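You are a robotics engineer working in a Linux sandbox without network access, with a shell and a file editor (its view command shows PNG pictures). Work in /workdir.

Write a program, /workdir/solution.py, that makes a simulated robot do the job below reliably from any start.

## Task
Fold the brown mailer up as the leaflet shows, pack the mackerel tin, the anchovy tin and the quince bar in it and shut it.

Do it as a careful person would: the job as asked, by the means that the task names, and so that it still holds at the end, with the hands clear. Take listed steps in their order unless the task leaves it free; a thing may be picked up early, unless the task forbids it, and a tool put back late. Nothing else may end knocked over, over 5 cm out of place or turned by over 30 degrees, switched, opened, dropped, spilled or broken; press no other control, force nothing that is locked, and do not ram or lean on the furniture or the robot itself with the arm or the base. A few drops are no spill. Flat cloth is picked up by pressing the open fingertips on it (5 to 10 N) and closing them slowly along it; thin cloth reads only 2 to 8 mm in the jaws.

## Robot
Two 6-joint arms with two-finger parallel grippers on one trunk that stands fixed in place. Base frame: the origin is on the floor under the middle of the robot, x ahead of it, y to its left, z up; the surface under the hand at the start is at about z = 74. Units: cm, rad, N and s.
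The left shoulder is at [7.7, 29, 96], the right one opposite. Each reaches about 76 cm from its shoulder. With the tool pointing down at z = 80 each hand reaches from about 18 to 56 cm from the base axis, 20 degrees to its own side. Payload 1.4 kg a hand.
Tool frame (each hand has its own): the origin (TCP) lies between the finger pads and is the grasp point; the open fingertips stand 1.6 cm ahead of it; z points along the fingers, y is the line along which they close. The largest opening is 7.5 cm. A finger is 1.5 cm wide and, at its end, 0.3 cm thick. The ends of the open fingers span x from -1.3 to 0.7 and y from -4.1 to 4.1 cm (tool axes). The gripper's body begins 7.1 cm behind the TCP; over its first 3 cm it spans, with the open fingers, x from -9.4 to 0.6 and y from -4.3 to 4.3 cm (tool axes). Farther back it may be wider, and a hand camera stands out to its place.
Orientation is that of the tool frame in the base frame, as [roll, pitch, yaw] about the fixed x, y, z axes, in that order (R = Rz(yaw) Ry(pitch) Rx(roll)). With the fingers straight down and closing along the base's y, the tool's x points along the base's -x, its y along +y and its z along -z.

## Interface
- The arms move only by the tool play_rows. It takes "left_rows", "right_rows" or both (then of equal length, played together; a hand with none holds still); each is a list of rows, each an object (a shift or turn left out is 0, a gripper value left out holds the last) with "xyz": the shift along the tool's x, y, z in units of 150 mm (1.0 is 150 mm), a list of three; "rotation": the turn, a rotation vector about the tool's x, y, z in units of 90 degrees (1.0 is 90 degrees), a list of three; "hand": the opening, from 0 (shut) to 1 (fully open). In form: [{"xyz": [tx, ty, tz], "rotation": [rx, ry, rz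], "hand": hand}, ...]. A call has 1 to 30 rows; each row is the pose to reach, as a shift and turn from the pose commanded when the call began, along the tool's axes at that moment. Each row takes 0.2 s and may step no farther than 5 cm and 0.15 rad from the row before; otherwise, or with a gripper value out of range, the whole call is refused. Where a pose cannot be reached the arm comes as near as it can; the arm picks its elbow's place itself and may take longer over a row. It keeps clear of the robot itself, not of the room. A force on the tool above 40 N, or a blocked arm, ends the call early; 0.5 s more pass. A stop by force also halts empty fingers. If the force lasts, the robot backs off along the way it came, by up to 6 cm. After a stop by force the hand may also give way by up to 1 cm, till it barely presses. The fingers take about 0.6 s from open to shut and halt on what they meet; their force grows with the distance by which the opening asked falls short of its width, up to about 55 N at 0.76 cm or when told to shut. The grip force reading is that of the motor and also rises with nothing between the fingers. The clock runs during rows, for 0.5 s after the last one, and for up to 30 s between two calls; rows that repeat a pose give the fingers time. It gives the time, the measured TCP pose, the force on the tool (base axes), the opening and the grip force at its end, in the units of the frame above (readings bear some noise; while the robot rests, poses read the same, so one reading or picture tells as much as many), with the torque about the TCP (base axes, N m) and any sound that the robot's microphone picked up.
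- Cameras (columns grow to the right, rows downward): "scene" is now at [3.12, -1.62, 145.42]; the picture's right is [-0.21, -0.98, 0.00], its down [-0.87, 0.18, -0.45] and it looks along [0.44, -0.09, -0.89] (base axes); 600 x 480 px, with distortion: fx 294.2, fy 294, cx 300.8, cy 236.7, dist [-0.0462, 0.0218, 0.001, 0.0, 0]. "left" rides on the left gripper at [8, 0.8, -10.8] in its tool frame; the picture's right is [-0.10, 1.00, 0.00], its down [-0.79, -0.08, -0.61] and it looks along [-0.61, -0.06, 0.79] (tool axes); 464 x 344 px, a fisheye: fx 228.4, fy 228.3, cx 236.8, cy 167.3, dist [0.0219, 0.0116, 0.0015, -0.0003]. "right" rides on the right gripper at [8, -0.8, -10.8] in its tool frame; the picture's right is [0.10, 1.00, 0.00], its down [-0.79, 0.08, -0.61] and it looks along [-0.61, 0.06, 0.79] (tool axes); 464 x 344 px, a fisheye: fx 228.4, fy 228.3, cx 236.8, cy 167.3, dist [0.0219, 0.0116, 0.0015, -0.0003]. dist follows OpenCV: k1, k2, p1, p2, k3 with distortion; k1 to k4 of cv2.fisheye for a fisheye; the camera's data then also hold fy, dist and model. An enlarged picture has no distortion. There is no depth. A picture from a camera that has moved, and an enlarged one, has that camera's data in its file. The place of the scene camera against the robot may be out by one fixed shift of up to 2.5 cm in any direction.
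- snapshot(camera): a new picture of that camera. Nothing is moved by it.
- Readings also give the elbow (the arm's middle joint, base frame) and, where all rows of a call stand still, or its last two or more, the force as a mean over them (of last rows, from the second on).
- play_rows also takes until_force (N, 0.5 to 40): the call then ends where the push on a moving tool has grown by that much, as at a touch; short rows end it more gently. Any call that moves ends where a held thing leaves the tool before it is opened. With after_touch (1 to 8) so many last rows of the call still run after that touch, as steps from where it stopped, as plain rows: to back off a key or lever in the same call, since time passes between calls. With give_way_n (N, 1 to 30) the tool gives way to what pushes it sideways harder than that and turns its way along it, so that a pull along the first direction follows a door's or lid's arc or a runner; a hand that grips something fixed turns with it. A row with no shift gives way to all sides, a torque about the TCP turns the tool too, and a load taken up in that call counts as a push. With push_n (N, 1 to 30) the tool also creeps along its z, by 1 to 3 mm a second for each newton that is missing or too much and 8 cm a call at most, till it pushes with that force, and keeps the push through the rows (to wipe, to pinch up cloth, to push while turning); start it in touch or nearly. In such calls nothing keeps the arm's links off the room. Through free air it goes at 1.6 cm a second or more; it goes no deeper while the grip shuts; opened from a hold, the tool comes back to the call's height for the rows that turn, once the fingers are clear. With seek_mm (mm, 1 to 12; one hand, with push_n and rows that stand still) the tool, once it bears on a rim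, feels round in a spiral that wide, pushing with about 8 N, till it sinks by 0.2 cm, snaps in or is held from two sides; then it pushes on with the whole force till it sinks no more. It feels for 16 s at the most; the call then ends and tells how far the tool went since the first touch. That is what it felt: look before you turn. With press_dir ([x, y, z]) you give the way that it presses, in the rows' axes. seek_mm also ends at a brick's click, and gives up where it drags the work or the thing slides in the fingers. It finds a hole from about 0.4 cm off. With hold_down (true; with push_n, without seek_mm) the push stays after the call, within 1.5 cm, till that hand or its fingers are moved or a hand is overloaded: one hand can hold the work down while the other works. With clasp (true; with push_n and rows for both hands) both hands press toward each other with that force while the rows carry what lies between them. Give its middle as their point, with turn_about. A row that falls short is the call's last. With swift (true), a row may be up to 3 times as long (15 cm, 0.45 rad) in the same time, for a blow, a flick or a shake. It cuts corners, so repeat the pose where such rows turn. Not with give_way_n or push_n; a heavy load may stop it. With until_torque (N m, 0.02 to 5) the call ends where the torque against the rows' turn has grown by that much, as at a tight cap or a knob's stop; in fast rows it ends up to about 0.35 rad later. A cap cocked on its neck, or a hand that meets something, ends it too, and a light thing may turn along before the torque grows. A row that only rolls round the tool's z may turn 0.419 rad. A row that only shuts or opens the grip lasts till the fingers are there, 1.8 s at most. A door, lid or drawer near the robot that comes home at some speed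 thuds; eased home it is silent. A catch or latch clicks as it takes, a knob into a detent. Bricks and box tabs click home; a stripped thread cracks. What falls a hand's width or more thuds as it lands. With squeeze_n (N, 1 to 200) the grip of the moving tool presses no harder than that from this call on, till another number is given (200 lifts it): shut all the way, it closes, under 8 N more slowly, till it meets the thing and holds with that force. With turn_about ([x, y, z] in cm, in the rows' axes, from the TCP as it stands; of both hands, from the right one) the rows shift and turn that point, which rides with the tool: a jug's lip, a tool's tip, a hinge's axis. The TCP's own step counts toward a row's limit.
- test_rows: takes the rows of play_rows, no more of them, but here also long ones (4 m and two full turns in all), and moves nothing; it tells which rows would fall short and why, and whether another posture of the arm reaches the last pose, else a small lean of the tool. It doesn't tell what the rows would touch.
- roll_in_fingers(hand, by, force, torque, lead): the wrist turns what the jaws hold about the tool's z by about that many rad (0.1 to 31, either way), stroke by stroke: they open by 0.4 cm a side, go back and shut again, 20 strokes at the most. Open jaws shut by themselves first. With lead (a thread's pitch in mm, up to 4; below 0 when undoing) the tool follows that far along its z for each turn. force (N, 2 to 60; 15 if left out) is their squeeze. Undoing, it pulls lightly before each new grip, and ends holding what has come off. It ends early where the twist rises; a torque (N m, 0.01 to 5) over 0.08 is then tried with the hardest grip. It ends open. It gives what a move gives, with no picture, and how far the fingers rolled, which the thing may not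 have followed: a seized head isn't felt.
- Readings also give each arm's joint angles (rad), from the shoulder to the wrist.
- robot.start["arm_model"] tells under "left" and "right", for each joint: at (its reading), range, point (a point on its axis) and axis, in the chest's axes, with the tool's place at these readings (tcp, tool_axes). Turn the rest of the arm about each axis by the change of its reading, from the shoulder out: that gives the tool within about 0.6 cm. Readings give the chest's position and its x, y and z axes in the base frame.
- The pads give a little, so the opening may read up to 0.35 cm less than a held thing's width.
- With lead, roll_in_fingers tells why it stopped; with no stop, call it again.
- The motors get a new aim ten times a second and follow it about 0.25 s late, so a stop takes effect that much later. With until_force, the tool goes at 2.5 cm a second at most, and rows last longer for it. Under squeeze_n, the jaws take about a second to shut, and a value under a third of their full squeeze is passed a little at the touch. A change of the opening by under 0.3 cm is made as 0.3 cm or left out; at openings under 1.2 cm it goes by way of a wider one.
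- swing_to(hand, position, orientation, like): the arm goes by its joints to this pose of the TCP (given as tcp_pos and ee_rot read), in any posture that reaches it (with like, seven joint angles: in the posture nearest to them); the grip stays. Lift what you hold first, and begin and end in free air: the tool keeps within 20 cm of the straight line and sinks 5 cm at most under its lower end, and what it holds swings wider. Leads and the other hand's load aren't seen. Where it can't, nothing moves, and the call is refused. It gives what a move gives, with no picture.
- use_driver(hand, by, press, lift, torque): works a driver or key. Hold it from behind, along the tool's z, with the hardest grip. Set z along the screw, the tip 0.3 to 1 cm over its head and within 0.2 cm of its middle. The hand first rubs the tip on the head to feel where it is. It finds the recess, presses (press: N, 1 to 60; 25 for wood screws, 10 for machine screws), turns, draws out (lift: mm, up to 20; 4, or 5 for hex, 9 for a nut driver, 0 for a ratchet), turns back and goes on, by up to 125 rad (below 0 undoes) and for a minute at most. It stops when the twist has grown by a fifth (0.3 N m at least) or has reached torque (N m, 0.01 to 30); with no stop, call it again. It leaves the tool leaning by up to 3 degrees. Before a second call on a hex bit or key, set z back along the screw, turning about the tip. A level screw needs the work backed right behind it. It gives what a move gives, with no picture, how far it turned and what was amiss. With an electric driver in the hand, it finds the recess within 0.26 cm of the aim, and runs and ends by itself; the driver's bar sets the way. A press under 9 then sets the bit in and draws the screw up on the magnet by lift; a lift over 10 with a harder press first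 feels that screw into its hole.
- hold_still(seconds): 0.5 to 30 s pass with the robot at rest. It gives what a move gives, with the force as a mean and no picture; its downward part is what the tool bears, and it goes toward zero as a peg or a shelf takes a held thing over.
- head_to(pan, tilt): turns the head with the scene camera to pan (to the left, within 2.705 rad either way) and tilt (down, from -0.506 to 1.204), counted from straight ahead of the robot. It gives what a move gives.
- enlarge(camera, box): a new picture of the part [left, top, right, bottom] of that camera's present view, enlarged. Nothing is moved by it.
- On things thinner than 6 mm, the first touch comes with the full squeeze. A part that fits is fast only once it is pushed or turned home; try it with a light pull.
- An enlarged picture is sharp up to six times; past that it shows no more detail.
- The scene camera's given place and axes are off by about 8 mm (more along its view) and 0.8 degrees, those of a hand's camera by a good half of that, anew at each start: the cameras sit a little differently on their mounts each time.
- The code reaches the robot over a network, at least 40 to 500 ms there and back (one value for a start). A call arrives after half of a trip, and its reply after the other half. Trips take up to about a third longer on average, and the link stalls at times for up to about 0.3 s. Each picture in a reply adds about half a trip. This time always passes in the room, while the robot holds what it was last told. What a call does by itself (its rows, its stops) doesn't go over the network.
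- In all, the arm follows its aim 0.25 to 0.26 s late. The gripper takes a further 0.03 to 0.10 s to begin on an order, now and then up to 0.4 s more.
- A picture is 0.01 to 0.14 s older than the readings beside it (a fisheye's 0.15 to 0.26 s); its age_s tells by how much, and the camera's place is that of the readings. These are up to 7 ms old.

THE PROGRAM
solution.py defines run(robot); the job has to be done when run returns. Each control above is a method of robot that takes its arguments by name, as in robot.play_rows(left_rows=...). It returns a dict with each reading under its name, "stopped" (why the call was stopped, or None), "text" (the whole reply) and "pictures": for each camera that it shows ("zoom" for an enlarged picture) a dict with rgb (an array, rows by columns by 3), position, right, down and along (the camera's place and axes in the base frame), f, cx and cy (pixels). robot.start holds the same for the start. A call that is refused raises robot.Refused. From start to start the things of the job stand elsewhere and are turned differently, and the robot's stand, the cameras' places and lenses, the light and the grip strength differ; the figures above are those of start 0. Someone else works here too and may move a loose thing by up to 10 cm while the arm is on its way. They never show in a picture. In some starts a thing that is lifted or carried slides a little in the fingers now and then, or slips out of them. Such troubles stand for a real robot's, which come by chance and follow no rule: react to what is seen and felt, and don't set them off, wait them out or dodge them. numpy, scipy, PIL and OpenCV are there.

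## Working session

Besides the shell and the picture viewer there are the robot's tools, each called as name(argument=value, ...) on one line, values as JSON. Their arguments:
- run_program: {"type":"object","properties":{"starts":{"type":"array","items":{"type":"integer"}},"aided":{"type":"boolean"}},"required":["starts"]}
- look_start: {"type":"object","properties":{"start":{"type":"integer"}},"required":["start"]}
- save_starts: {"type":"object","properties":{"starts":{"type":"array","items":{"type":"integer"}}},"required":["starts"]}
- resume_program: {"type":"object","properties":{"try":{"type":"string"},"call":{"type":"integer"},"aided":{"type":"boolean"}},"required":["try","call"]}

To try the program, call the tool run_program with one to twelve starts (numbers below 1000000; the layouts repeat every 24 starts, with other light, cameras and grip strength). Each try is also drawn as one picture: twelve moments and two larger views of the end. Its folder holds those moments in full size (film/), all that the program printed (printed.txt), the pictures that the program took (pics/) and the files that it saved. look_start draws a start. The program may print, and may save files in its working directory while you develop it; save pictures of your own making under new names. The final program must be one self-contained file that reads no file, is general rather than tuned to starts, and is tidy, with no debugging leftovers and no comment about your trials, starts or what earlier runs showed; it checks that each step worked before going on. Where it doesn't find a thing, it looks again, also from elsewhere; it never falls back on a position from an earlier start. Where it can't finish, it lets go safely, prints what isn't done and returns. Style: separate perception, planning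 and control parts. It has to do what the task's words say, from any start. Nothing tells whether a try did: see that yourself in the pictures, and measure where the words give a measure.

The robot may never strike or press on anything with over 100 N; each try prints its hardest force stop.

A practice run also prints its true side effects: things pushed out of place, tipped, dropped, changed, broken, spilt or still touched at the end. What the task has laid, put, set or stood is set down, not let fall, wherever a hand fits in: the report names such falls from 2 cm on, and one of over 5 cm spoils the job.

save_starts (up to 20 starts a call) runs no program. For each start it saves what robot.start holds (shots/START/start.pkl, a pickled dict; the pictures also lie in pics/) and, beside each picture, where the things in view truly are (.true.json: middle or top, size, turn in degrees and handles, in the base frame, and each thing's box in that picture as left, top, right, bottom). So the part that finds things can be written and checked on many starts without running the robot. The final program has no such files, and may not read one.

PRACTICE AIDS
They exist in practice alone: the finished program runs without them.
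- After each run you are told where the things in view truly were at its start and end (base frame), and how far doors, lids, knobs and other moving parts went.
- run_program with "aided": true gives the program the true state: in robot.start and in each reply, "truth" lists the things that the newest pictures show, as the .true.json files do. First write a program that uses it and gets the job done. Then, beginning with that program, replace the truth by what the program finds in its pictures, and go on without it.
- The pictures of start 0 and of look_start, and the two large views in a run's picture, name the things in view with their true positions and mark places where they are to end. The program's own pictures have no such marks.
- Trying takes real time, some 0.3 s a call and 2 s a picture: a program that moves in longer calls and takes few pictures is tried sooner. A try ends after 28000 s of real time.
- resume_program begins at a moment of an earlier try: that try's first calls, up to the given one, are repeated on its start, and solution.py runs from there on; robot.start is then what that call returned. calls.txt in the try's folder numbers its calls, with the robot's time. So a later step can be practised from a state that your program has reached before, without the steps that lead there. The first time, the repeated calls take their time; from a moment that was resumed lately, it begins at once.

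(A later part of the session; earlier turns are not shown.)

```bash
cd /workdir && cat src/5_job.py
```

```text
class Job:
    """The steps in their order. Each is checked by a look and tried again if it has not worked."""

    # Where the goods are set down in the box: x, y and the height of what they lie on.
    SPOTS = {MACKEREL: (-3.9, 0.8, CARD), ANCHOVY: (2.8, 0.8, CARD), QUINCE: (-3.9, 0.8, CARD + MACKEREL.height)}

    def __init__(self, robot):
        self.arms = Arms(robot)
        self.eyes = Eyes(self.arms)
        self.mailer = None
        self.places = {}
        self.unsure = ()
        self.wing_pressed = False

    def achieve(self, what, is_done, action, creases=(), tries=3):
        """Repeats an action until it shows as done. `creases` are those that it may leave at any angle."""
        self.unsure = creases
        for attempt in itertools.count():
            if is_done():
                return
            if attempt == tries:
                raise Mishap(f'could not {what}')
            try:
                action(attempt)
            except Mishap as mishap:
                print(f'Trying to {what}: {mishap}.')
                self.arms.withdraw()
                if self.mailer:
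                    self.look()

    def look(self, expected=(), pose=None, unsure=None):
        """Brings what is known of the mailer up to date, and gives its pose."""
        moved = {} if pose is None else dict(zip(('x', 'y', 'yaw'), pose))
        guess, unsure = self.mailer.but({**dict(expected), **moved}), self.unsure if unsure is None else unsure
        unchanged = guess.but({name: self.mailer[name] for name in (*POSE_KINDS, *unsure)})
        self.mailer = self.eyes.follow_mailer([guess] + [unchanged] * (unchanged != guess), unsure)
        return self.mailer.pose

    def note(self, angles):
        self.mailer = self.mailer.but(angles)

    def lies_at(self, goal, distance=2.0, angle=5.0):
        return math.dist(self.mailer.pose[:2], goal[:2]) < distance and abs(wrap(self.mailer['yaw'] - goal[2])) < angle

    def let_go(self, *hands):
        for hand in hands:
            self.arms.run(plan_let_go(hand, self.arms.aims[hand]))
        self.arms.run(plan_rest(*hands))

    # ---- Getting ready

    def stand_ready(self):
        for hand in SIDE:
            self.arms.swing(hand, rest_aim(hand))
        self.eyes.turn_head()

    def get_ready(self):
        self.stand_ready()
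        self.achieve('measure the arms', lambda: self.mailer, self.calibrate)
        self.achieve('lay the blank ready', lambda: not self.goods_in_the_way() and self.lies_at(FLAT_POSE, 1.6),
                     self.make_room, tries=28)

    def calibrate(self, _):
        self.mailer = self.eyes.calibrate()

    def goods_in_the_way(self):
        self.places = {good: self.eyes.find_good(good) for good in GOODS}
        return [good for good in GOODS if not out_of_the_way(self.places[good])]

    def make_room(self, attempt):
        """Parks the nearest good that is in the way or, once there is none, slides the blank."""
        waiting = [good for good in GOODS if not out_of_the_way(self.places[good])]
        if waiting:
            self.park(min(waiting, key=lambda good: reach_to(self.places[good])))
            self.look()
        else:
            self.slide_blank(min(6 + attempt / 2, 12))

    def slide_blank(self, press):
        self.arms.run(plan_slide_blank(self.mailer.pose, FLAT_POSE, press), plan_rest())
        self.look(pose=self.eyes.find_blank().pose)

    # ---- The goods

    def others_than(self, good):
        return [place for other, place in self.places.items() if other != good]

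    def park(self, good):
        place, others = self.places[good], self.others_than(good)
        hand = hand_for(place)
        if grip_on(hand, place) is None:
            self.arms.run(plan_slide(hand, good, place, parking_place(place, self.mailer, others)))
        else:
            grip = self.pick_up(hand, good, LEANS)
            goal = np.append(parking_place(place, self.mailer, others, grip[3]), grip[3])
            self.arms.run(plan_carry(hand, good, grip, goal, others), plan_set_down(hand, good, grasp_aim(goal)))
        self.arms.run(plan_rest(hand))

    def pick_up(self, hand, good, leans):
        """Grasps a good, following it with the hand's camera on the way down, and gives the grip."""
        place = self.places[good]
        for _ in range(3):
            grip = None if place is None else grip_on(hand, place, leans)
            if grip is None:
                break
            self.arms.run(plan_approach(hand, grip))
            place = self.eyes.good_near(good, grip, hand)
            if fits_grip(place, grip):
                grip[:3] = *place[:2], grip[2] + wrap(2 * (place[2] - grip[2])) / 2
                self.arms.run(plan_straddle(hand, grip))
                place = self.eyes.good_near(good, grip, hand)
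                if place is None or fits_grip(place, grip):
                    self.arms.run(plan_grasp(hand, good, grip))
                    return grip
                self.arms.run(plan_approach(hand, grip))
        raise Mishap(f'the {good.name} is no longer where it was seen')

    def packed(self, good):
        """Looks for a good, first in the box, and tells whether it lies there."""
        frame = Frame(self.mailer.pose)
        place = self.eyes.good_near(good, frame.point(*self.SPOTS[good]), floor=self.SPOTS[good][2])
        self.places[good] = self.eyes.find_good(good) if place is None else place
        x, y, _ = frame.local(on_table(self.places[good]))
        return abs(x) < 8 and abs(y) < 5

    def put_in(self, good):
        hand = hand_for(self.places[good])
        if grip_on(hand, self.places[good], [PACKING_LEAN]) is None:
            self.park(good)
            return
        spot = np.array(self.SPOTS[good])
        if good == QUINCE:
            spot[0] = Frame(self.mailer.pose).local(on_table(self.places[MACKEREL]))[0]
        grip = self.pick_up(hand, good, [PACKING_LEAN])
        self.arms.run(plan_carry(hand, good, grip, beside_box(hand, self.mailer.pose), self.others_than(good)))
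        self.arms.run(plan_into_box(hand, good, self.look(), spot), plan_rest(hand))
        self.look()

    def pack(self):
        for good in GOODS:
            self.achieve(f'pack the {good.name}', lambda: self.packed(good), lambda _: self.put_in(good), ('back',), 12)

    # ---- Folding

    def raise_front_wall(self, attempt):
        if self.mailer['front'] > 35:
            self.grip_front('left', 56)
        elif self.lies_at(FLAT_POSE, 2.2, 7):
            pose = self.mailer.pose
            self.arms.run(plan_lift_front_edge(pose, attempt))
            self.arms.run(plan_take_front_edge(pose, self.arms.aims['right']))
        else:
            return self.slide_blank(9)
        self.arms.run(plan_fold_front_wall(self.look({'front': 50, 'back': 7, 'tilt': 8})))
        self.note({'left front ear': -11, 'right front ear': -11})
        self.slide_box('left', self.look({'front': 85, 'back': 12, 'tilt': 2}, PRESSING_POSE), LID_POSE)

    def grip_front(self, hand, upright=85, press=0):
        self.arms.run(plan_grip_front(hand, Frame(self.mailer.pose, 'left'), self.mailer, upright, press, lean=0))

    def raise_back_wall(self, attempt):
        angle = self.mailer['back']
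        if angle < 40 or not self.lies_at(LID_POSE, 4, 10):
            if not self.arms.holds('left', FRONT_WALL):
                self.grip_front('left', press=3)
                self.slide_box('left', self.look({'front': 85, 'tilt': 2}), LID_POSE)
            if angle < 40:
                self.arms.run(plan_reach_under_lid(self.mailer.pose))
            self.arms.run(plan_let_go('left', self.arms.aims['left'], 2.3, 5.5))
        self.arms.run(plan_hold_base(self.mailer.pose, 5 if angle < 40 else 25))
        self.note({'tilt': 0})
        pose = self.look({'front': 65}, unsure=WALLS)
        self.arms.run(plan_fold_back_wall(pose, angle, attempt, self.arms.aims['left']), plan_rest())
        self.look({'back': 86, 'left back ear': -14, 'right back ear': -14}, unsure=WALLS)

    def slide_box(self, hand, pose, goal):
        self.arms.run(plan_slide_box(hand, self.arms.aims[hand], pose, goal))
        self.look({'front': 85}, goal)

    def turn_box(self, _):
        hand, goal = ('right', WORK_POSE) if self.lies_at(WORK_POSE, 15, 45) else ('left', HALFWAY_POSE)
        self.grip_front(hand)
        self.arms.run(plan_slide_box(hand, self.arms.aims[hand], self.mailer.pose, goal))
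        self.let_go(hand)
        self.look({'front': 83}, goal)

    def fold_ears(self, side, ends):
        frame = Frame(self.mailer.pose, side)
        self.arms.run(plan_press(frame.far, base_hold(frame), 11),
                      *(plan_fold_ear(frame, end, self.mailer[end]) for end in ends),
                      plan_rest(frame.near), plan_lift_off(frame.far, base_hold(frame), 12), plan_rest(frame.far))
        self.look({f'{side} {end} ear': 87 for end in ends})

    def open_ears(self, side):
        return [end for end in ('back', 'front') if self.mailer[f'{side} {end} ear'] < 70]

    def side_locked(self, side):
        """Only a side whose tabs are in their slots stays upright by itself."""
        return self.mailer[f'{side} outer'] > 78

    def side_bend(self, side):
        return sum(self.mailer[f'{side} {part}'] for part in ('outer', 'top', 'inner'))

    def hold_front(self, side):
        """The far hand takes the front wall, unless it has it, and holds it upright. Gives the frame."""
        frame = Frame(self.mailer.pose, side)
        if not self.arms.holds(frame.far, FRONT_WALL):
            self.arms.run(plan_grip_front(frame.far, frame, self.mailer, press=8))
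            self.look({'front': 88})
        return Frame(self.mailer.pose, side)

    def lift_side(self, side):
        self.arms.run(plan_lift_side(self.hold_front(side)), plan_rest(side))
        self.look({f'{side} outer': 14})

    def roll_side(self, side):
        frame, clicks = self.hold_front(side), self.arms.clicks
        if self.side_bend(side) - self.mailer[f'{side} outer'] > 45:
            self.arms.run(plan_regain_side(frame, self.mailer[f'{side} outer']))
        else:
            if not self.side_locked(frame.far) and self.side_bend(side) < 28:
                self.arms.run(plan_right_wall(frame, 'back', self.mailer['back']))
            self.arms.run(plan_turn_side_over(frame))
        self.arms.run(plan_roll_side_down(frame))
        for count, squeeze in enumerate((14, 12, 16, 12, 16, 10, 14, 12, 16)):
            if self.arms.clicks >= clicks + 2:
                break
            if count == 5 and not self.side_locked(frame.far):
                # A back wall that leans outward lifts its ear into the fold.
                self.let_go(frame.far)
                self.arms.run(plan_right_wall(Frame(self.mailer.pose, frame.far), 'back', 80), plan_rest(frame.far),
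                              plan_grip_front(frame.far, frame, Mailer(front=87), press=15))
            self.arms.run(plan_lock_side(frame, squeeze))
        self.arms.run(plan_leave_side(frame), plan_rest(side))
        locked = {f'{side} outer': 90, f'{side} top': 80, f'{side} inner': 99, f'{side} front ear': 90, f'{side} back ear': 90}
        self.look({'front': 90, 'back': 90, **locked})
        if self.side_locked(side):
            if self.arms.clicks < clicks + 2:
                self.arms.run(plan_press_ridge(Frame(self.mailer.pose, side)), plan_rest(side))
            self.let_go(frame.far)
            self.look(locked)
        if self.side_locked(side):
            self.note(locked)

    def fold(self):
        self.achieve('raise the front wall', lambda: self.mailer['front'] > 60, self.raise_front_wall, (*WALLS, 'tilt'), 10)
        self.achieve('raise the back wall', lambda: self.mailer['back'] > 82, self.raise_back_wall, (*WALLS, 'tilt'), 4)
        self.achieve('turn the box', lambda: self.lies_at(WORK_POSE), self.turn_box, WALLS, 5)
        for side in ('left', 'right'):
            self.achieve(f'fold the {side} ears in', lambda: not self.open_ears(side),
                         lambda _: self.fold_ears(side, self.open_ears(side)),
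                         (*WALLS, f'{side} front ear', f'{side} back ear'))
            self.note({f'{side} {end} ear': 88 for end in END})
        for side in ('right', 'left'):
            creases = *WALLS, f'{side} outer', f'{side} top', f'{side} inner'
            self.achieve(f'lift the {side} wall', lambda: self.side_bend(side) > 6, lambda _: self.lift_side(side), creases[:3])
            self.achieve(f'lock the {side} wall', lambda: self.side_locked(side), lambda _: self.roll_side(side), creases, 4)

    # ---- Shutting

    def fold_left_wing(self, _):
        frame = Frame(self.mailer.pose, 'left')
        self.arms.run(plan_hold_packed_box(frame), plan_fold_wing(frame, self.mailer['left wing']))
        self.wing_pressed = True
        self.arms.run(plan_leave_wing(frame), plan_rest('left'))
        self.look({'left wing': 96})

    def place_for_shutting(self, _):
        if not self.arms.holds('right', FRONT_WALL):
            self.arms.run(plan_hold_packed_box(Frame(self.mailer.pose, 'left')))
        self.arms.run(plan_slide_box('right', self.arms.aims['right'], self.mailer.pose, SHUTTING_POSE))
        self.let_go('right')
        self.look(pose=SHUTTING_POSE)

    def lid_is_shut(self):
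        if self.mailer['lid'] > 25:
            self.mailer = self.eyes.follow_lid(self.mailer)
        return self.mailer['lid'] > 84

    def shut_lid(self, _):
        frame, lid = Frame(self.mailer.pose), self.mailer['lid']
        if lid > 70:
            self.arms.run(plan_push_lid_down(frame, lid))
        else:
            if lid > 25:
                self.arms.run(plan_retake_lid(frame, lid))
            else:
                self.arms.run(plan_hold_packed_box(frame), plan_fold_wing(frame, self.mailer['right wing']), plan_take_lid(frame))
            self.arms.run(plan_lower_lid(frame, lid))
            frame = Frame(self.look({'right wing': 172, 'lid': LID_ON_FINGER}, unsure=()))
            self.arms.run(plan_crease_flap(frame, self.mailer['flap']))
            frame = Frame(self.look({'lid': LID_FOR_TUCKING, 'flap': max(self.mailer['flap'], 25)}, unsure=()))
            self.arms.run(plan_tuck_flap(frame, self.mailer['flap']), plan_press_lid_home(frame))
        self.arms.run(plan_rest())
        self.look({'lid': 90, 'flap': 90, 'right wing': 100})

    def shut(self):
        self.achieve('fold the left wing', lambda: self.wing_pressed and self.mailer['left wing'] > 78, self.fold_left_wing,
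                     ('left wing', 'lid'), 4)
        self.achieve('place the box for shutting', lambda: self.lies_at(SHUTTING_POSE) and not self.arms.holds('right', FRONT_WALL),
                     self.place_for_shutting, ('lid',), 4)
        self.achieve('shut the lid', self.lid_is_shut, self.shut_lid, ('lid', 'flap', 'right wing'), 4)

    def carry_out(self):
        stages = {'laying out the work': self.get_ready, 'folding the mailer': self.fold,
                  'packing the goods': self.pack, 'shutting the lid': self.shut}
        for index, stage in enumerate(stages.values()):
            try:
                stage()
            except Mishap as mishap:
                print(f'Stopped: {mishap}. Not done: {", ".join(list(stages)[index:])}.')
                self.arms.withdraw()
                return
        print('The mailer is folded, packed and shut.')


def run(robot):
    Job(robot).carry_out()
```

```bash
cd /workdir && sed -n 318,495p src/3_plan.py
```

```text
                        and all(feasible(hand, Aim(p, reaching(hand, p))) for p in track[[0, -1]])] for hand in SIDE)
        options += [(part * min(np.linalg.norm(a[0] - b[0]), 34) ** 1.5, {'left': a, 'right': b})
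                    for a, b in itertools.product(left, right) if (a[:, 1] - b[:, 1]).min() > 15]
    if not options:
        raise Mishap('the blank lies out of reach')
    return max(options, key=lambda option: option[0])[1]


def plan_slide_blank(pose, goal, press):
    paths = {}
    for hand, track in sliding_tracks(pose, goal).items():
        ways = np.gradient(track, axis=0)
        ways /= np.maximum(np.linalg.norm(ways, axis=1, keepdims=True), 0.3)
        paths[hand] = [Aim(point, reaching(hand, point), press * (0.55 * way - UP)) for point, way in zip(track, ways)]
    yield Move({hand: [path[0].shifted(6 * UP, 0), path[0].shifted(1.5 * UP)] for hand, path in paths.items()}, step=4)
    yield Move({hand: [path[0].but(force=-press * UP)] for hand, path in paths.items()}, step=0.8)
    yield Move(paths)
    yield Move({hand: [path[-1].slack(), path[-1].shifted(5 * UP)] for hand, path in paths.items()})


# ---- The front and back walls. Card springs back by almost half, so each crease is bent far past its angle.

FRONT_WALL = ('front wall', 0.1, 1.2)


def plan_lift_front_edge(pose, attempt):
    """The right hand holds the back wall down while a left fingertip pushes against the blank's front
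    edge and takes it up by friction. The back crease gives, and the edge stays clear of the table."""
    frame, x, radius = Frame(pose), (5, 4, -2.5, 6)[attempt % 4], 19.06

    def at_edge(out, z, force=(0, 0), angle=0):
        rotation = turned(x=angle / 4) @ turned(z=12) @ turned(y=8) @ leaning(10, -90, 0)
        return frame.aim((x, 6.4 - out, z), rotation, (0, *force), FULL_OPENING, finger(FULL_OPENING / 2 + PAD))

    def on_arc(angle, push=8.0, lift=1.5, gap=0.0):
        c, s = cos_sin(angle)
        return at_edge((radius + gap) * c, (radius + gap) * s, (push * c + lift * s, lift * c - push * s), angle)

    def holding(brace=0):
        return frame.aim((x, 9.5, CARD), leaning(25, 90, 0), (0, -brace, -22))

    yield from plan_press('right', holding(), 7)
    yield Move({'left': [at_edge(radius + 2.5, 6), at_edge(radius + 1.4, 1.2)]}, step=4)
    yield Move({'left': [at_edge(radius + 1.4, 0, (0, -4))]}, step=1)
    yield Move({'left': [at_edge(radius, 0, (9, -3))], 'right': [holding(4)]}, step=0.7)
    yield Move({'left': [on_arc(angle) for angle in (0, 1, 2.5, *np.linspace(5, 54, 8))]}, step=3)
    yield Move({'left': [on_arc(54, 0, 0), on_arc(54, 0, 0, 2.5)], 'right': [holding()]}, step=1.5)


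def front_wall_aim(pose, angle, radius=3.0, press=0.0, opening=None):
    """The left hand's hold on the front wall, pushing with the middle of its pads."""
    c, s = cos_sin(angle)
    return Frame(pose).aim((2.5, -6.4 - (radius + 2) * c, CARD / 2 + (radius + 2) * s), leaning(90 - angle, -90, 0),
                           (0, 0, -press), opening, FINGERTIP - 2 * UP)


def plan_take_front_edge(pose, holder):
    """Pinches the raised front edge and bends the wall upright."""
    def under(out, z, opening=FULL_OPENING):
        return Frame(pose).aim((2.5, -6.4 - out, z), leaning(45, -90, 0), (0, 0, 0), opening, finger(opening / 2 + PAD))

    yield Move({'left': [under(11, 9), under(8, 1.2), under(5.5, 1.2), under(3.2, 3)]}, step=3)
    yield Move({'left': [under(2.8, 3.2, opening) for opening in (6, 4.5, 3, 1.5, 0)]}, wait=4, squeeze=FULL_SQUEEZE,
               holds=FRONT_WALL)
    yield from plan_lift_off('right', holder)
    yield from plan_rest('right')
    yield Move({'left': [front_wall_aim(pose, angle, 3.5, press) for angle, press in (
        (45, 0), (60, 0), (75, 0), (90, 0), (100, 3), (80, 0), (58, 0))]}, holds=FRONT_WALL)


def plan_fold_front_wall(pose):
    """Grips the wall deeper and presses it over until its ears bend back."""
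    def at(angle, press=2.0):
        drawn = ramp(angle, 70, 130) * np.append(PRESSING_POSE[:2] - pose[:2], wrap(PRESSING_POSE[2] - pose[2]))
        return front_wall_aim(pose + drawn, angle, press=press)

    yield Move({'left': [front_wall_aim(pose, 56, radius, 0, opening) for radius, opening in (
        (3.8, 1.9), (3.8, 1.9), (2.8, 1.9), (2.8, 0))]}, wait=3, holds=FRONT_WALL)
    yield Move({'left': [at(angle) for angle in (70, 85, 100, 115, 130, 138)]})
    yield Move({'left': [at(145, 12), at(150, 18), at(154, 23)]}, step=0.7, wait=3)
    yield Move({'left': [at(140), at(120, 0), at(100, 0), at(85)]}, holds=FRONT_WALL)


def front_grip(frame, angle, radius=3.2, press=0.0, opening=None, lean=26):
    """The far hand's hold on the standing front wall, leaning away from the other hand."""
    c, s = cos_sin(angle)
    return frame.aim((-3.3, -6.4 - radius * c, CARD / 2 + radius * s), turned(x=90 - angle) @ leaning(lean, 180, 180),
                     (0, 0, -press), opening)


def plan_grip_front(hand, frame, mailer, upright=90, press=0, lean=26, radius=3.2, opening=3.8):
    """Takes the front wall as it stands and brings it to the angle `upright`, with the base on the table."""
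    def at(height, width):
        return front_grip(frame.tilted(mailer['tilt']), mailer['front'], height, 0, width, lean)

    yield Move({hand: [at(12, 4.4), at(8, 4.4), at(5.2, 4.4), at(radius, opening)]}, step=3)
    yield Move({hand: [at(radius, 0)]}, wait=4, squeeze=FULL_SQUEEZE, holds=FRONT_WALL)
    yield Move({hand: [front_grip(frame, upright, radius, press, 0, lean)]}, step=1.5, holds=FRONT_WALL)


def plan_slide_box(hand, aim, pose, goal):
    """Slides the mailer by the wall that a hand holds."""
    frame = Frame(pose)
    point, rotation = frame.local(aim.point), frame.axes.T @ aim.rotation
    poses = np.linspace(pose, (*goal[:2], pose[2] + wrap(goal[2] - pose[2])), 7)
    aims = [Frame(p).aim(point + 0.2 * UP, rotation, tool_point=aim.tool_point) for p in poses]
    yield Move({hand: aims + [aims[-1].but(force=-3 * UP)]}, turn=6, holds=FRONT_WALL)


def back_wall_aim(frame, angle, radius, push=0.0, press=0.0):
    """The right hand's shut fingers on the outside of the back wall, or of the lid beyond it."""
    c, s = cos_sin(angle)
    return frame.aim((1.5, 6.4 + radius * c + 0.4 * s, CARD / 2 + radius * s - 0.2 * c),
                     leaning(np.interp(angle, (90, 150), (45, 8)), 90, 0), (0, -push * s, push * c - press), 0)


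def plan_reach_under_lid(pose):
    frame = Frame(pose)
    under = [frame.aim((1.5, y, z), leaning(45, 90, 0), opening=0) for y, z in ((34.4, 7), (33.4, 1), (29.4, 1))]
    yield Move({'right': under + [back_wall_aim(frame, 14, 21)]}, step=3)


def base_finger(frame, y=-2.1, z=CARD, press=0, tilt=35):
    """The left hand's shut fingers on the base, leaning out of the way of the back wall."""
    return frame.aim((1.5, y, z), leaning(tilt, -90, 0), (0, 0, -press))


def plan_hold_base(pose, tilt):
    yield from plan_press('left', base_finger(Frame(pose), press=9, tilt=tilt), 8.6)
    yield Move({'left': [base_finger(Frame(pose), press=press) for press in (9, 9, 17)]}, turn=5)


def plan_fold_back_wall(pose, angle, attempt, holder):
    frame = Frame(pose)

    def at(*args):
        return back_wall_aim(frame, *args)

    if angle < 40:
        yield Move({'right': [at(a, 21, 0.5) for a in range(25, 80, 10)] + [at(80, 15, 1)]}, step=3)
    else:
        yield Move({'right': [at(angle - 25, 16), at(angle - 15, 11)]}, step=4)
    yield Move({'right': [at(85, 9, 2), at(90, 5.2, 3), at(105, 5.2, 4), at(120, 5.2, 4), at(135, 5.2, 5), at(138, 5.2, 5, 5)]})
    yield Move({'left': [holder.slack()] + [base_finger(frame, y, z) for y, z in ((-3, 1.5), (-6.5, 7.5), (-21, 8))]}, step=3)
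    yield Move({'right': [at(145, 5.2, 4, 10), at(155, 5.2, 4, 12), at(165, 5.2, 4, 19 + 3 * attempt)]},
               step=0.6, wait=3, firm=True)
    yield Move({'right': [at(150, 5.2, 3), at(135, 5.2, 2), at(120, 5.2, 1), at(100, 5.2), at(80, 5.2), at(35, 14)]}, step=1.5)


# ---- The ears and the side walls

END = {'front': -1, 'back': 1}
WALLS = tuple(END)


def base_hold(frame):
    return frame.aim((-4.5, -1.5, CARD), turned(x=20) @ leaning(15, 180, -100), (0, 0, -15))


def plan_fold_ear(frame, end, wall):
    """Shut fingers push an ear round until it lies against its wall, which stands at the angle `wall`."""
    sign = END[end]
    postures = {'back': ((35, 35, 27, 27), (0, -15, -65, -90), (260, 240, 215, 205)),
                'front': ((15, 18, 20, 14), (0, -20, -45, 0), (195, 210, 215, 190))}[end]

    def at(angle, push=0.0, z=2.6, radius=4.2):
        c, s = cos_sin(angle)
        hinge = np.array([10, sign * (6.4 + 2.6 * cos_sin(wall)[0]), z])
        outside = np.array([s, sign * c, 0])
        rotation = leaning(*(np.interp(angle, (0, 45, 110, 170), values) for values in postures))
        return frame.aim(hinge + radius * np.array([c, -sign * s, 0]) + 0.5 * outside, rotation, -push * outside, 0)

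    yield Move({frame.near: [at(0, z=12, radius=9), at(-55).drawn_back(7), at(-55)]}, step=3)
    yield Move({frame.near: [at(angle, 1.5) for angle in np.linspace(-25, 175, 11)]})
    yield Move({frame.near: [at(angle) for angle in (150, 125, 100, 75)] + [at(60, z=8, radius=7)]}, step=2.5)


def plan_right_wall(frame, end, wall):
```

```bash
cd /workdir && cat src/2_fit.py; cat dev/log.py; cat dev/res; cat dev/lg; cat dev/ed.py; cat dev/recs.py; cat src/b.sh; cat dev/many.sh
```

```text
# ---- The mailer while it is folded

CORNER_PANELS = np.concatenate([[index] * len(panel.outline) for index, panel in enumerate(PANELS.values())])
CORNERS = np.array([(*corner, 0.0) for panel in PANELS.values() for corner in panel.outline])
PANEL_LOW, PANEL_HIGH = (np.array([bound(panel.outline, axis=0) for panel in PANELS.values()]) for bound in (np.min, np.max))
# For each kind of crease: its least and greatest angle, and the degrees that move its far edge by a cm.
CREASE_KINDS = {'front': (-3, 120, 9), 'back': (-3, 110, 2.5), 'lid': (-30, 93, 3.5), 'flap': (-15, 130, 9),
                'ear': (-30, 150, 9), 'wing': (-15, 175, 9), 'outer': (0, 95, 5), 'top': (0, 100, 9), 'inner': (0, 120, 9),
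                'tilt': (0, 15, 4)}
POSE_KINDS = {'x': (-999, 999, 1), 'y': (-999, 999, 1), 'yaw': (-999, 999, 3.5)}


def blurred(image, spread):
    return cv2.GaussianBlur(np.float32(image), (0, 0), spread)


class CardEvidence:
    """What a picture tells of the mailer: where card hides the table, and where cut edges show as dashes."""

    def __init__(self, view, near):
        self.view, self.scale = view, view.focal[0] / math.dist(view.place[0], (near['x'], near['y'], TABLE + 4))
        tones = np.float32(view.tones - view.table_tone())
        goods = np.max([colour_evidence(tones, good.colour) for good in GOODS], axis=0) * (tones[..., 0] > -1.2)
        self.goods = np.float32(blurred(goods, 0.4 * self.scale) > 0.4) * view.open
        known = (blurred(self.goods, 0.25 * self.scale) < 0.2) * view.open * self.over_table()
        bare = (tones[..., 1] < 0.24) * known
        table = blurred(tones[..., 1] * bare, 2 * self.scale) / (blurred(bare, 2 * self.scale) + 0.02)
        self.card = np.float32((2 * ramp(tones[..., 1] - table, 0.09, 0.23) - 1) * known)
        disc = cv2.getStructuringElement(cv2.MORPH_ELLIPSE, 2 * (int(0.8 * self.scale) | 1,))
        red = tones @ np.float32([1, 1 / 2, -1 / 3])  # in which the lid's print is faint
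        light, dark = (blurred(cv2.morphologyEx(red, kind, disc), 0.2 * self.scale)
                       for kind in (cv2.MORPH_TOPHAT, cv2.MORPH_BLACKHAT))
        dashes = (ramp(np.sqrt(light * dark), 0.04, 0.13) - 0.15) * known
        self.dashes = {False: np.float32(dashes), True: blurred(cv2.dilate(np.float32(dashes), disc), 0.4 * self.scale)}

    def over_table(self):
        """The part of the picture beyond the table's near edge."""
        rim = np.vstack([np.linspace((26, -60, TABLE), (26, 60, TABLE), 30), np.linspace((80, 60, TABLE), (80, -60, TABLE), 30)])
        return cv2.fillPoly(np.zeros_like(self.view.open), [np.int32(self.view.pixels(rim))], 1)

    def silhouette(self, rotations, shifts):
        """A mask that is 2 on the lid and its flap, and 1 on the rest of the mailer."""
        corners = np.einsum('nij,nj->ni', rotations[CORNER_PANELS], CORNERS) + shifts[CORNER_PANELS]
        pixels, mask = np.int32(16 * self.view.pixels(corners)), np.zeros_like(self.view.open)
        for shade, index in sorted((1 + (name in ('lid', 'flap')), index) for index, name in enumerate(PANELS)):
            cv2.fillConvexPoly(mask, pixels[CORNER_PANELS == index], shade, shift=4)
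        return mask

    def plain_edges(self, rotations, shifts):
        """A mask of the cut edges that face the camera and that no panel hides."""
        eyes = np.einsum('nji,nj->ni', rotations, self.view.place[0] - shifts)
        sights = eyes[EDGE_PANELS] - EDGE_POINTS
        facing = (sights * EDGE_OUTWARD).sum(1) > 0.45 * np.linalg.norm(sights, axis=1)
        points, along = (np.einsum('nij,nj->ni', rotations[EDGE_PANELS[facing]], part[facing])
                         for part in (EDGE_POINTS, EDGE_DIRECTIONS))
        points += shifts[EDGE_PANELS[facing]]
        flat = (points - shifts[:, None]) @ rotations
        part = flat[..., 2:] / (flat[..., 2:] - eyes[:, None, 2:] + 1e-9)
        crossing = flat[..., :2] + part * (eyes[:, None, :2] - flat[..., :2])
        hidden = ((crossing > PANEL_LOW[:, None]) & (crossing < PANEL_HIGH[:, None]) & (part > 0.001)).all(2).any(0)
        strokes = self.view.pixels(np.stack([points - 0.35 * along, points + 0.35 * along], 1)[~hidden])
        return cv2.polylines(np.zeros_like(self.view.open), np.int32(16 * strokes), False, 1, round(0.3 * self.scale), shift=4)

    def score(self, mailer, rough=False):
        """In square cm: the card and dashes that a shape explains, less the table and goods that it would hide."""
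        placed = mailer.placements()
        mask = self.silhouette(*placed)
        terms = (1, self.card, mask), (-1, self.goods, mask >> 1), (3.5, self.dashes[rough], self.plain_edges(*placed))
        return sum(weight * cv2.mean(image, part)[0] * cv2.countNonZero(part) for weight, image, part in terms) / self.scale ** 2

    def misfit(self, mailer):
        """The square cm of table in a shape's silhouette and of card that adjoins it, but for thin seams."""
        mask = self.silhouette(*mailer.placements())
        near = cv2.distanceTransform(1 - mask, cv2.DIST_L2, 3) < 2 * self.scale
        wrong = np.where(mask, self.card < -0.5, near & (self.card > 0.5))
        return cv2.morphologyEx(np.uint8(wrong), cv2.MORPH_OPEN, np.ones(2 * (round(0.6 * self.scale),))).sum() / self.scale ** 2


def climb(merit, mailer, kinds, steps):
    """Pattern search for the greatest merit, with steps that move an edge by so many cm."""
    low, high, per_cm = np.array(list(kinds.values()), float).T

    def rated(values):
        values = np.clip(values, low, high)
        return merit(mailer.but(dict(zip(kinds, values)))), tuple(values)

    def explored(best, step):
        for change in np.diag(step * per_cm):
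            ahead = rated(best[1] + change)
            best = ahead if ahead > best else max(best, rated(best[1] - change))
        return best

    best = rated([mailer[name] for name in kinds])
    for step in steps:
        found = explored(best, step)
        while found[0] > best[0] + 0.02:
            best, found = found, explored(rated(2 * np.array(found[1]) - best[1]), step)
            if found[0] <= best[0] + 0.02:
                found = explored(best, step)
    return mailer.but(dict(zip(kinds, best[1])))


def fit_mailer(evidence, guesses, unsure):
    """The pose and the angles of the unsure creases that best explain a picture, near the first guess if in doubt."""
    kinds = {**POSE_KINDS, **{crease: CREASE_KINDS[crease.split()[-1]] for crease in unsure}}

    def merit(mailer, rough=True):
        surprise = sum(math.log1p((wrap(mailer[name] - guesses[0][name]) / kind[2]) ** 2) for name, kind in kinds.items())
        return evidence.score(mailer, rough) - 0.4 * surprise

    def swept(mailer):
        for crease in unsure:
            low, high, per_cm = kinds[crease]
            mailer = max([mailer] + [mailer.but({crease: angle}) for angle in np.arange(low, high, max(0.7 * per_cm, 4))], key=merit)
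        return climb(merit, mailer, kinds, (1, 0.4))

    starts = guesses + [climb(merit, guess, POSE_KINDS, (2, 0.7)) for guess in guesses]
    best = climb(lambda mailer: merit(mailer, False), swept(max(map(swept, starts), key=merit)), kinds, (0.25, 0.1))
    return best.but({'yaw': wrap(best['yaw'])})


def likely_placings(evidence, shape, count=3):
    """The poses all over the table in which a shape covers the most card."""
    grid = itertools.product(range(28, 66, 5), range(-35, 46, 5))
    scores = [(evidence.score(shape.but({'x': x, 'y': y}), True), x, y) for x, y in grid]
    _, x, y = max(scores)
    turns = [climb(lambda mailer: evidence.score(mailer, True), shape.but({'x': x, 'y': y, 'yaw': yaw}), POSE_KINDS, (4, 1.5))
             for yaw in range(-180, 180, 30)]
    return sorted(turns, key=evidence.score, reverse=True)[:count]




# ---------------- development add-on: logging, checkpoints, oracle
import pickle, os, sys, time, copy
np.set_printoptions(precision=2, suppress=True, linewidth=200)
TRUE={'front':'front wall','back':'back wall','lid':'lid','flap':'tuck flap'}
for s_ in SIDE: TRUE.update({s_+' front ear':s_+' front ear',s_+' back ear':s_+' back ear',s_+' wing':s_+' lid wing',s_+' outer':s_+' outer wall',s_+' top':s_+' wall top',s_+' inner':s_+' inner wall'})
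AB={n:{'front':'F','back':'B','lid':'Ld','flap':'Tk'}.get(n) or ''.join(w[0] for w in n.split()) for n in TRUE}
class D: T={}; n=0; last={}; out=None; looks=0; film=None; job=None; noise=0.; rng=np.random.default_rng(0); pic=None; tag=''
def vs(v,n=1): return ','.join(f'{x:.{n}f}' for x in v)
def log(*a):
    if D.out is None: D.out=open('log.txt','w')
    D.out.write(' '.join(map(str,a))+'\n'); D.out.flush()
_print=print
def print(*a): log('!!',*a); _print(D.n,*a)
def is_local(arms): return getattr(type(arms.robot),'local',0)
def keep(r):
    for t in r.get('truth') or []: D.T[t['name'].replace('brown mailer ','')]=t
def true_mailer():
    if 'brown mailer' not in D.T: return None
    t=D.T['brown mailer']; return Mailer({n:D.T[k]['now']-t['tilt']*(n=='back' and D.T[k]['now']<50) for n,k in TRUE.items() if k in D.T},x=t['centre'][0],y=t['centre'][1],yaw=t['yaw'],tilt=t['tilt'],z=t['centre'][2]-74.15)
def changes(m,last):
    s=''
    if m is None: return s
    now=np.array([m['x'],m['y'],m['z'],m['yaw']/4,m['tilt']/4])
    if abs(now-last.get('box',0)).max()>.29: last['box']=now; s+=f"box {vs(now[:2])},{m['yaw']:.0f} "+(f"z{m['z']:.1f} t{m['tilt']:.0f} " if abs(m['tilt'])>1 else '')
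    for n,a in AB.items():
        if abs(m[n]-last.get(n,0))>2.5: last[n]=m[n]; s+=f"{a}={m[n]:.0f} "
    return s
_call,_play,_look,_achieve,_picture=Arms.call,Arms.play,Job.look,Job.achieve,Eyes.picture
def call(self,name,**k):
    D.n+=1; r=_call(self,name,**k); keep(r)
    if r.get('heard'): log('   heard',r['heard'])
    if r.get('stopped'): log('   stop',r['stopped'][:90])
    if 'out of reach' in r['text']: log('   ',[l for l in r['text'].split('\n') if 'out of reach' in l][0][:220])
    if name in('snapshot','enlarge') and not is_local(self): D.pic=r['pictures']['zoom' if name=='enlarge' else k['camera']]
    return r
def state(arms,tag,hands=()):
    m=true_mailer(); s=f'{D.n} {tag} '+changes(m,D.last); m=m or (D.job and D.job.mailer)
    for g in GOODS:
        if g.name in D.T:
            t=D.T[g.name]; now=np.array([*t['centre'],t['yaw']/8,t['tilt']/8])
            if abs(now-D.last.get(g,0)).max()>.5: D.last[g]=now; s+=f"{g.name[0]}:{vs(now[:3]-(0,0,74))},{t['yaw']:.0f}"+(f" t{t['tilt']} " if t['tilt']>2 else ' ')
    for h in hands if m else ():
        fr=Frame(m.pose); a=arms.aims[h]; p,R=arms.errors[h].true_pose(arms.joints(h)); p=p+R@a.tool_point
        s+=f"|{h[0]} {vs(fr.local(p))}"
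        if np.linalg.norm(p-a.point)>.6: s+=f" d{vs(fr.axes.T@(p-a.point))}"
        s+=f" w{arms.opening(h)} " if .02<arms.opening(h)<7.3 else ' '
    if is_local(arms):
        s+='  '+arms.robot.touched()
        if D.film: arms.robot.view(f'{D.n} {tag}'[:30],**D.film)
    log(s)
def run_(self,*plans):
    for plan in plans:
        for i,move in enumerate(plan):
            try: self.play(move)
            finally: state(self,f"{getattr(plan,'__name__','plan_move')[5:]}{i}",move.paths)
def record(kind,arms,**k):
    if is_local(arms): return
    os.makedirs('rec',exist_ok=True); p=dict(D.pic); p['rgb']=cv2.imencode('.png',np.asarray(p['rgb']))[1]
    pickle.dump(dict(k,pic=p,truth=copy.deepcopy(D.T),joints={h:arms.joints(h) for h in SIDE},opening={h:arms.opening(h) for h in SIDE},read={h:arms.read_pose(h) for h in SIDE},
                     errors={h:e.__dict__ for h,e in arms.errors.items()},correction=D.job.eyes.correction,tag=D.tag),open(f'rec/{D.n:04d}_{kind}.pkl','wb'))
D.skip=None; D.until=None; D.ckdir='rec'
class Done(Exception): pass
def achieve(self,what,*a,**k):
    if D.skip and what!=D.skip: return
    if D.until and D.until in what and not D.skip: raise Done
    D.skip=None; D.job=self; D.tag=what; A=self.arms; log(f"== {what} (call {D.n}, {A.readings['clock']:.0f}s)"); os.makedirs(D.ckdir,exist_ok=True)
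    pickle.dump(dict(n=D.n,T=D.T,mailer=self.mailer and dict(self.mailer),places={g.name:p for g,p in self.places.items()},errors={h:e.__dict__ for h,e in A.errors.items()},commanded=A.commanded,sim=is_local(A) and A.robot,
          aims={h:x.__dict__ for h,x in A.aims.items()},correction=self.eyes.correction,readings={k:v for k,v in A.readings.items() if k!='pictures'},what=what),open(f"{D.ckdir}/ck{what.replace(' ','_') if is_local(A) else D.n}.pkl",'wb'))
    return _achieve(self,what,*a,**k)
def resume(robot,path):
    d=pickle.load(open(path,'rb')); robot=robot or d['sim']
    class R: start=d['readings']
    job=D.job=Job(R()); A=job.arms; A.robot=robot; D.n=d['n']; D.T=d['T']; job.mailer=Mailer(d['mailer']); job.places={g:d['places'][g.name] for g in GOODS if g.name in d['places']}
    A.errors={h:ArmErrors(**e) for h,e in d['errors'].items()}; A.commanded=d['commanded']; A.aims={h:Aim(**x) for h,x in d['aims'].items()}; job.eyes.correction=d['correction']; D.skip=d['what']
    if not is_local(A): job.eyes.wide=job.eyes.picture('snapshot',camera='scene')
    job.stand_ready=lambda:None; log(changes(true_mailer(),D.last))
    return job
Arms.call,Arms.run,Job.achieve=call,run_,achieve
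_follow,_near,_find_good,_find_blank,_calibrate=Eyes.follow_mailer,Eyes.good_near,Eyes.find_good,Eyes.find_blank,Eyes.calibrate
def true_place(g): t=D.T[g.name]; return np.array([*t['centre'][:2],t['yaw']])
def seen(m,unsure):
    t=true_mailer(); ks=[k for k in ('x','y','yaw',*unsure) if not t or abs(wrap(m[k]-t[k]))>dict(x=.8,y=.8,yaw=2,back=3).get(k,7)]
    if ks: log('   seen',*[f"{AB.get(k,k)}={m[k]:.{int(len(k)<2)}f}" for k in ks])
def follow(self,guesses,unsure):
    if D.oracle:
        self.arms.call('snapshot'); t=true_mailer()
        return guesses[0].but({k:t[k]+D.noise*D.rng.normal()*dict(x=.15,y=.15,yaw=.5,back=1).get(k,2) for k in ('x','y','yaw',*unsure)})
    try: m=guesses[0]; m=_follow(self,guesses,unsure); seen(m,unsure); return m
    finally: record('mailer',self.arms,expected=dict(guesses[0]),unsure=unsure,found=dict(m))
_lid=Eyes.follow_lid
def follow_lid(self,m):
    if D.oracle: return follow(self,[m],('lid','flap'))
    f=_lid(self,m); log('   side view',vs([f['lid'],f['flap']])); return f
_hand_view=Eyes.hand_view
def hand_view(self,hand):
    v=_hand_view(self,hand)
    if D.tag=='shut the lid': record('lid',self.arms,place=v[0].place,expected=dict(D.job.mailer))
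    return v
Eyes.follow_lid,Eyes.hand_view=follow_lid,hand_view
def near(self,good,place,hand=None,floor=0.):
    if is_local(self.arms):
        self.arms.call('snapshot'); p=true_place(good); return p if math.dist(p[:2],place[:2])<12 else None
    p=_near(self,good,place,hand,floor); record('good',self.arms,good=good.name,near=place,hand=hand,floor=floor,found=p)
    if p is not None and good.name in D.T:
        e=p-true_place(good); e[2]=wrap(2*e[2])/2
        if hand or abs(e/(1,1,10)).max()>.6: log('   good',good.name[0],hand,'err',vs(e))
    elif hand or floor: log('   good',good.name[0],hand,None if p is None else vs(p))
    return p
def calibrate(self):
    m=_calibrate(self); log('   cal',vs(m.pose,2),true_mailer() and vs(true_mailer().pose,2),*[vs(np.degrees(e.offsets))+' '+vs(e.shift) for e in self.arms.errors.values()],vs(self.correction)); return m
Eyes.follow_mailer,Eyes.good_near,Eyes.calibrate=follow,near,calibrate
D.oracle='fit_mailer' not in globals()
def go_local():
    global LID_AND_WING
    D.oracle=True; LID_AND_WING=('lid with its wing',.29,1.6)
    Eyes.find_good=lambda s,g:true_place(g); Eyes.find_blank=Eyes.calibrate=lambda s:true_mailer(); Eyes.turn_head=lambda s,pan=0:None
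#!/bin/bash
# dev/res RUN CALL [until words] : build solution.py that resumes from that checkpoint
cd /workdir; printf "def run(robot):\n    D.until='$3'\n    try: resume(robot,'/workdir/runs/$1/rec/ck$2.pkl').carry_out()\n    except Done: pass\n" > tmp/res.py; src/b.sh dev/log.py tmp/res.py $4
#!/bin/bash
# dev/lg run from to : log lines of calls from..to
f=$(ls /workdir/runs/$1/log.txt 2>/dev/null || echo /workdir/tmp/L$1.txt)
awk -v a=$2 -v b=$3 '{if($1~/^[0-9]+$/)n=$1; if(n>=a&&n<=b)print}' $f | grep -Ev "^[0-9]+ [a-z_]+[0-9] ( ?\|[lr] [-0-9.,]+( w[0-9.]+)? ?)+$" | sed 's/ *$//' | cut -c1-${4:-165}
import glob
def rep(old,new,n=1):
    for f in sorted(glob.glob('/workdir/src/[0-9]_*.py'))+['/workdir/dev/log.py']:
        s=open(f).read()
        if old in s:
            assert n is None or s.count(old)==n,(f,s.count(old),old); open(f,'w').write(s.replace(old,new)); return
    raise KeyError(old)
def put(new,after=None):
    """replace the def/class that `new` starts with (same indent), or insert it after the def `after`"""
    import re
    new=new.strip('\n')+'\n'; ind,kind,name=re.match(r'(?:\s*@.*\n)?( *)(def|class) (\w+)',new).groups()
    for f in sorted(glob.glob('/workdir/src/[0-9]_*.py')):
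        s=open(f).read(); m=re.search(rf'^(?:{ind}@.*\n)?{ind}(?:def|class) {after or name}\b.*\n(?:\n*{ind} +.*\n)*',s,re.M)
        if m: open(f,'w').write(s[:m.end()]+('\n' if ind else '\n\n')+new+s[m.end():] if after else s[:m.start()]+new+s[m.end():]); return
    raise KeyError(name)
def drop(name):
    import re
    for f in sorted(glob.glob('/workdir/src/[0-9]_*.py')):
        s=open(f).read(); m=re.search(rf'^( *)def {name}\b.*\n(?:\n*\1 +.*\n)*\n*',s,re.M)
        if m: open(f,'w').write(s[:m.start()]+s[m.end():]); return
    raise KeyError(name)
import sys,glob,pickle,cv2,numpy as np; sys.path[:0]=['/workdir']
import solution as S
def load(f):
    d=pickle.load(open(f,'rb')); p=d['pic']; p['rgb']=cv2.imdecode(p['rgb'],1); S.D.T=d['truth']; d['true']=S.true_mailer(); d['name']=f.split('/')[-3].replace('_start','s')+':'+f.split('/')[-1][:4].lstrip('0'); return d
def view(d):
    v=S.View(d['pic']); v.place=S.nudged(v.place,d['correction'])
    for h in S.SIDE:
        e=S.ArmErrors(**d['errors'][h]); c,r=S.arm_spheres(h,d['joints'][h]+e.offsets,d['opening'][h]); v.cover(c+e.shift,r)
    return v
def draw(img,v,m,col):
    for (R,t),p in zip(zip(*m.placements()),S.PANELS.values()):
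        c=np.column_stack([p.outline,np.zeros(len(p.outline))])@R.T+t
        cv2.polylines(img,[np.int32(v.pixels(c)*16)],True,col,1,cv2.LINE_AA,4)
def sheet(ims,cols,size,path='/workdir/tmp/m.png'):
    ims=[cv2.resize(i,size,interpolation=cv2.INTER_AREA) for i in ims]; ims+=[ims[0]*0]*(-len(ims)%cols)
    cv2.imwrite(path,np.vstack([np.hstack(ims[i:i+cols]) for i in range(0,len(ims),cols)])[...,::-1])
#!/bin/bash
cd /workdir; cat src/[0-9]_*.py "$@" > solution.py; python3 -m py_compile solution.py
#!/bin/bash
# dev/many.sh "seeds" args...
cd /workdir; src/b.sh dev/log.py || exit; export OMP_NUM_THREADS=1; S=$1; shift
echo $S | tr ' ' '\n' | xargs -P2 -I{} sh -c "python3 dev/loc.py {} $* > tmp/o{}.txt 2>&1"; for s in $S; do grep -v "backing off\|folded, packed" tmp/o$s.txt | awk '{l[NR]=$0} END{for(i=1;i<=NR;i++) if(i<=2||i>NR-2) print l[i]}' | cut -c1-150; done
```

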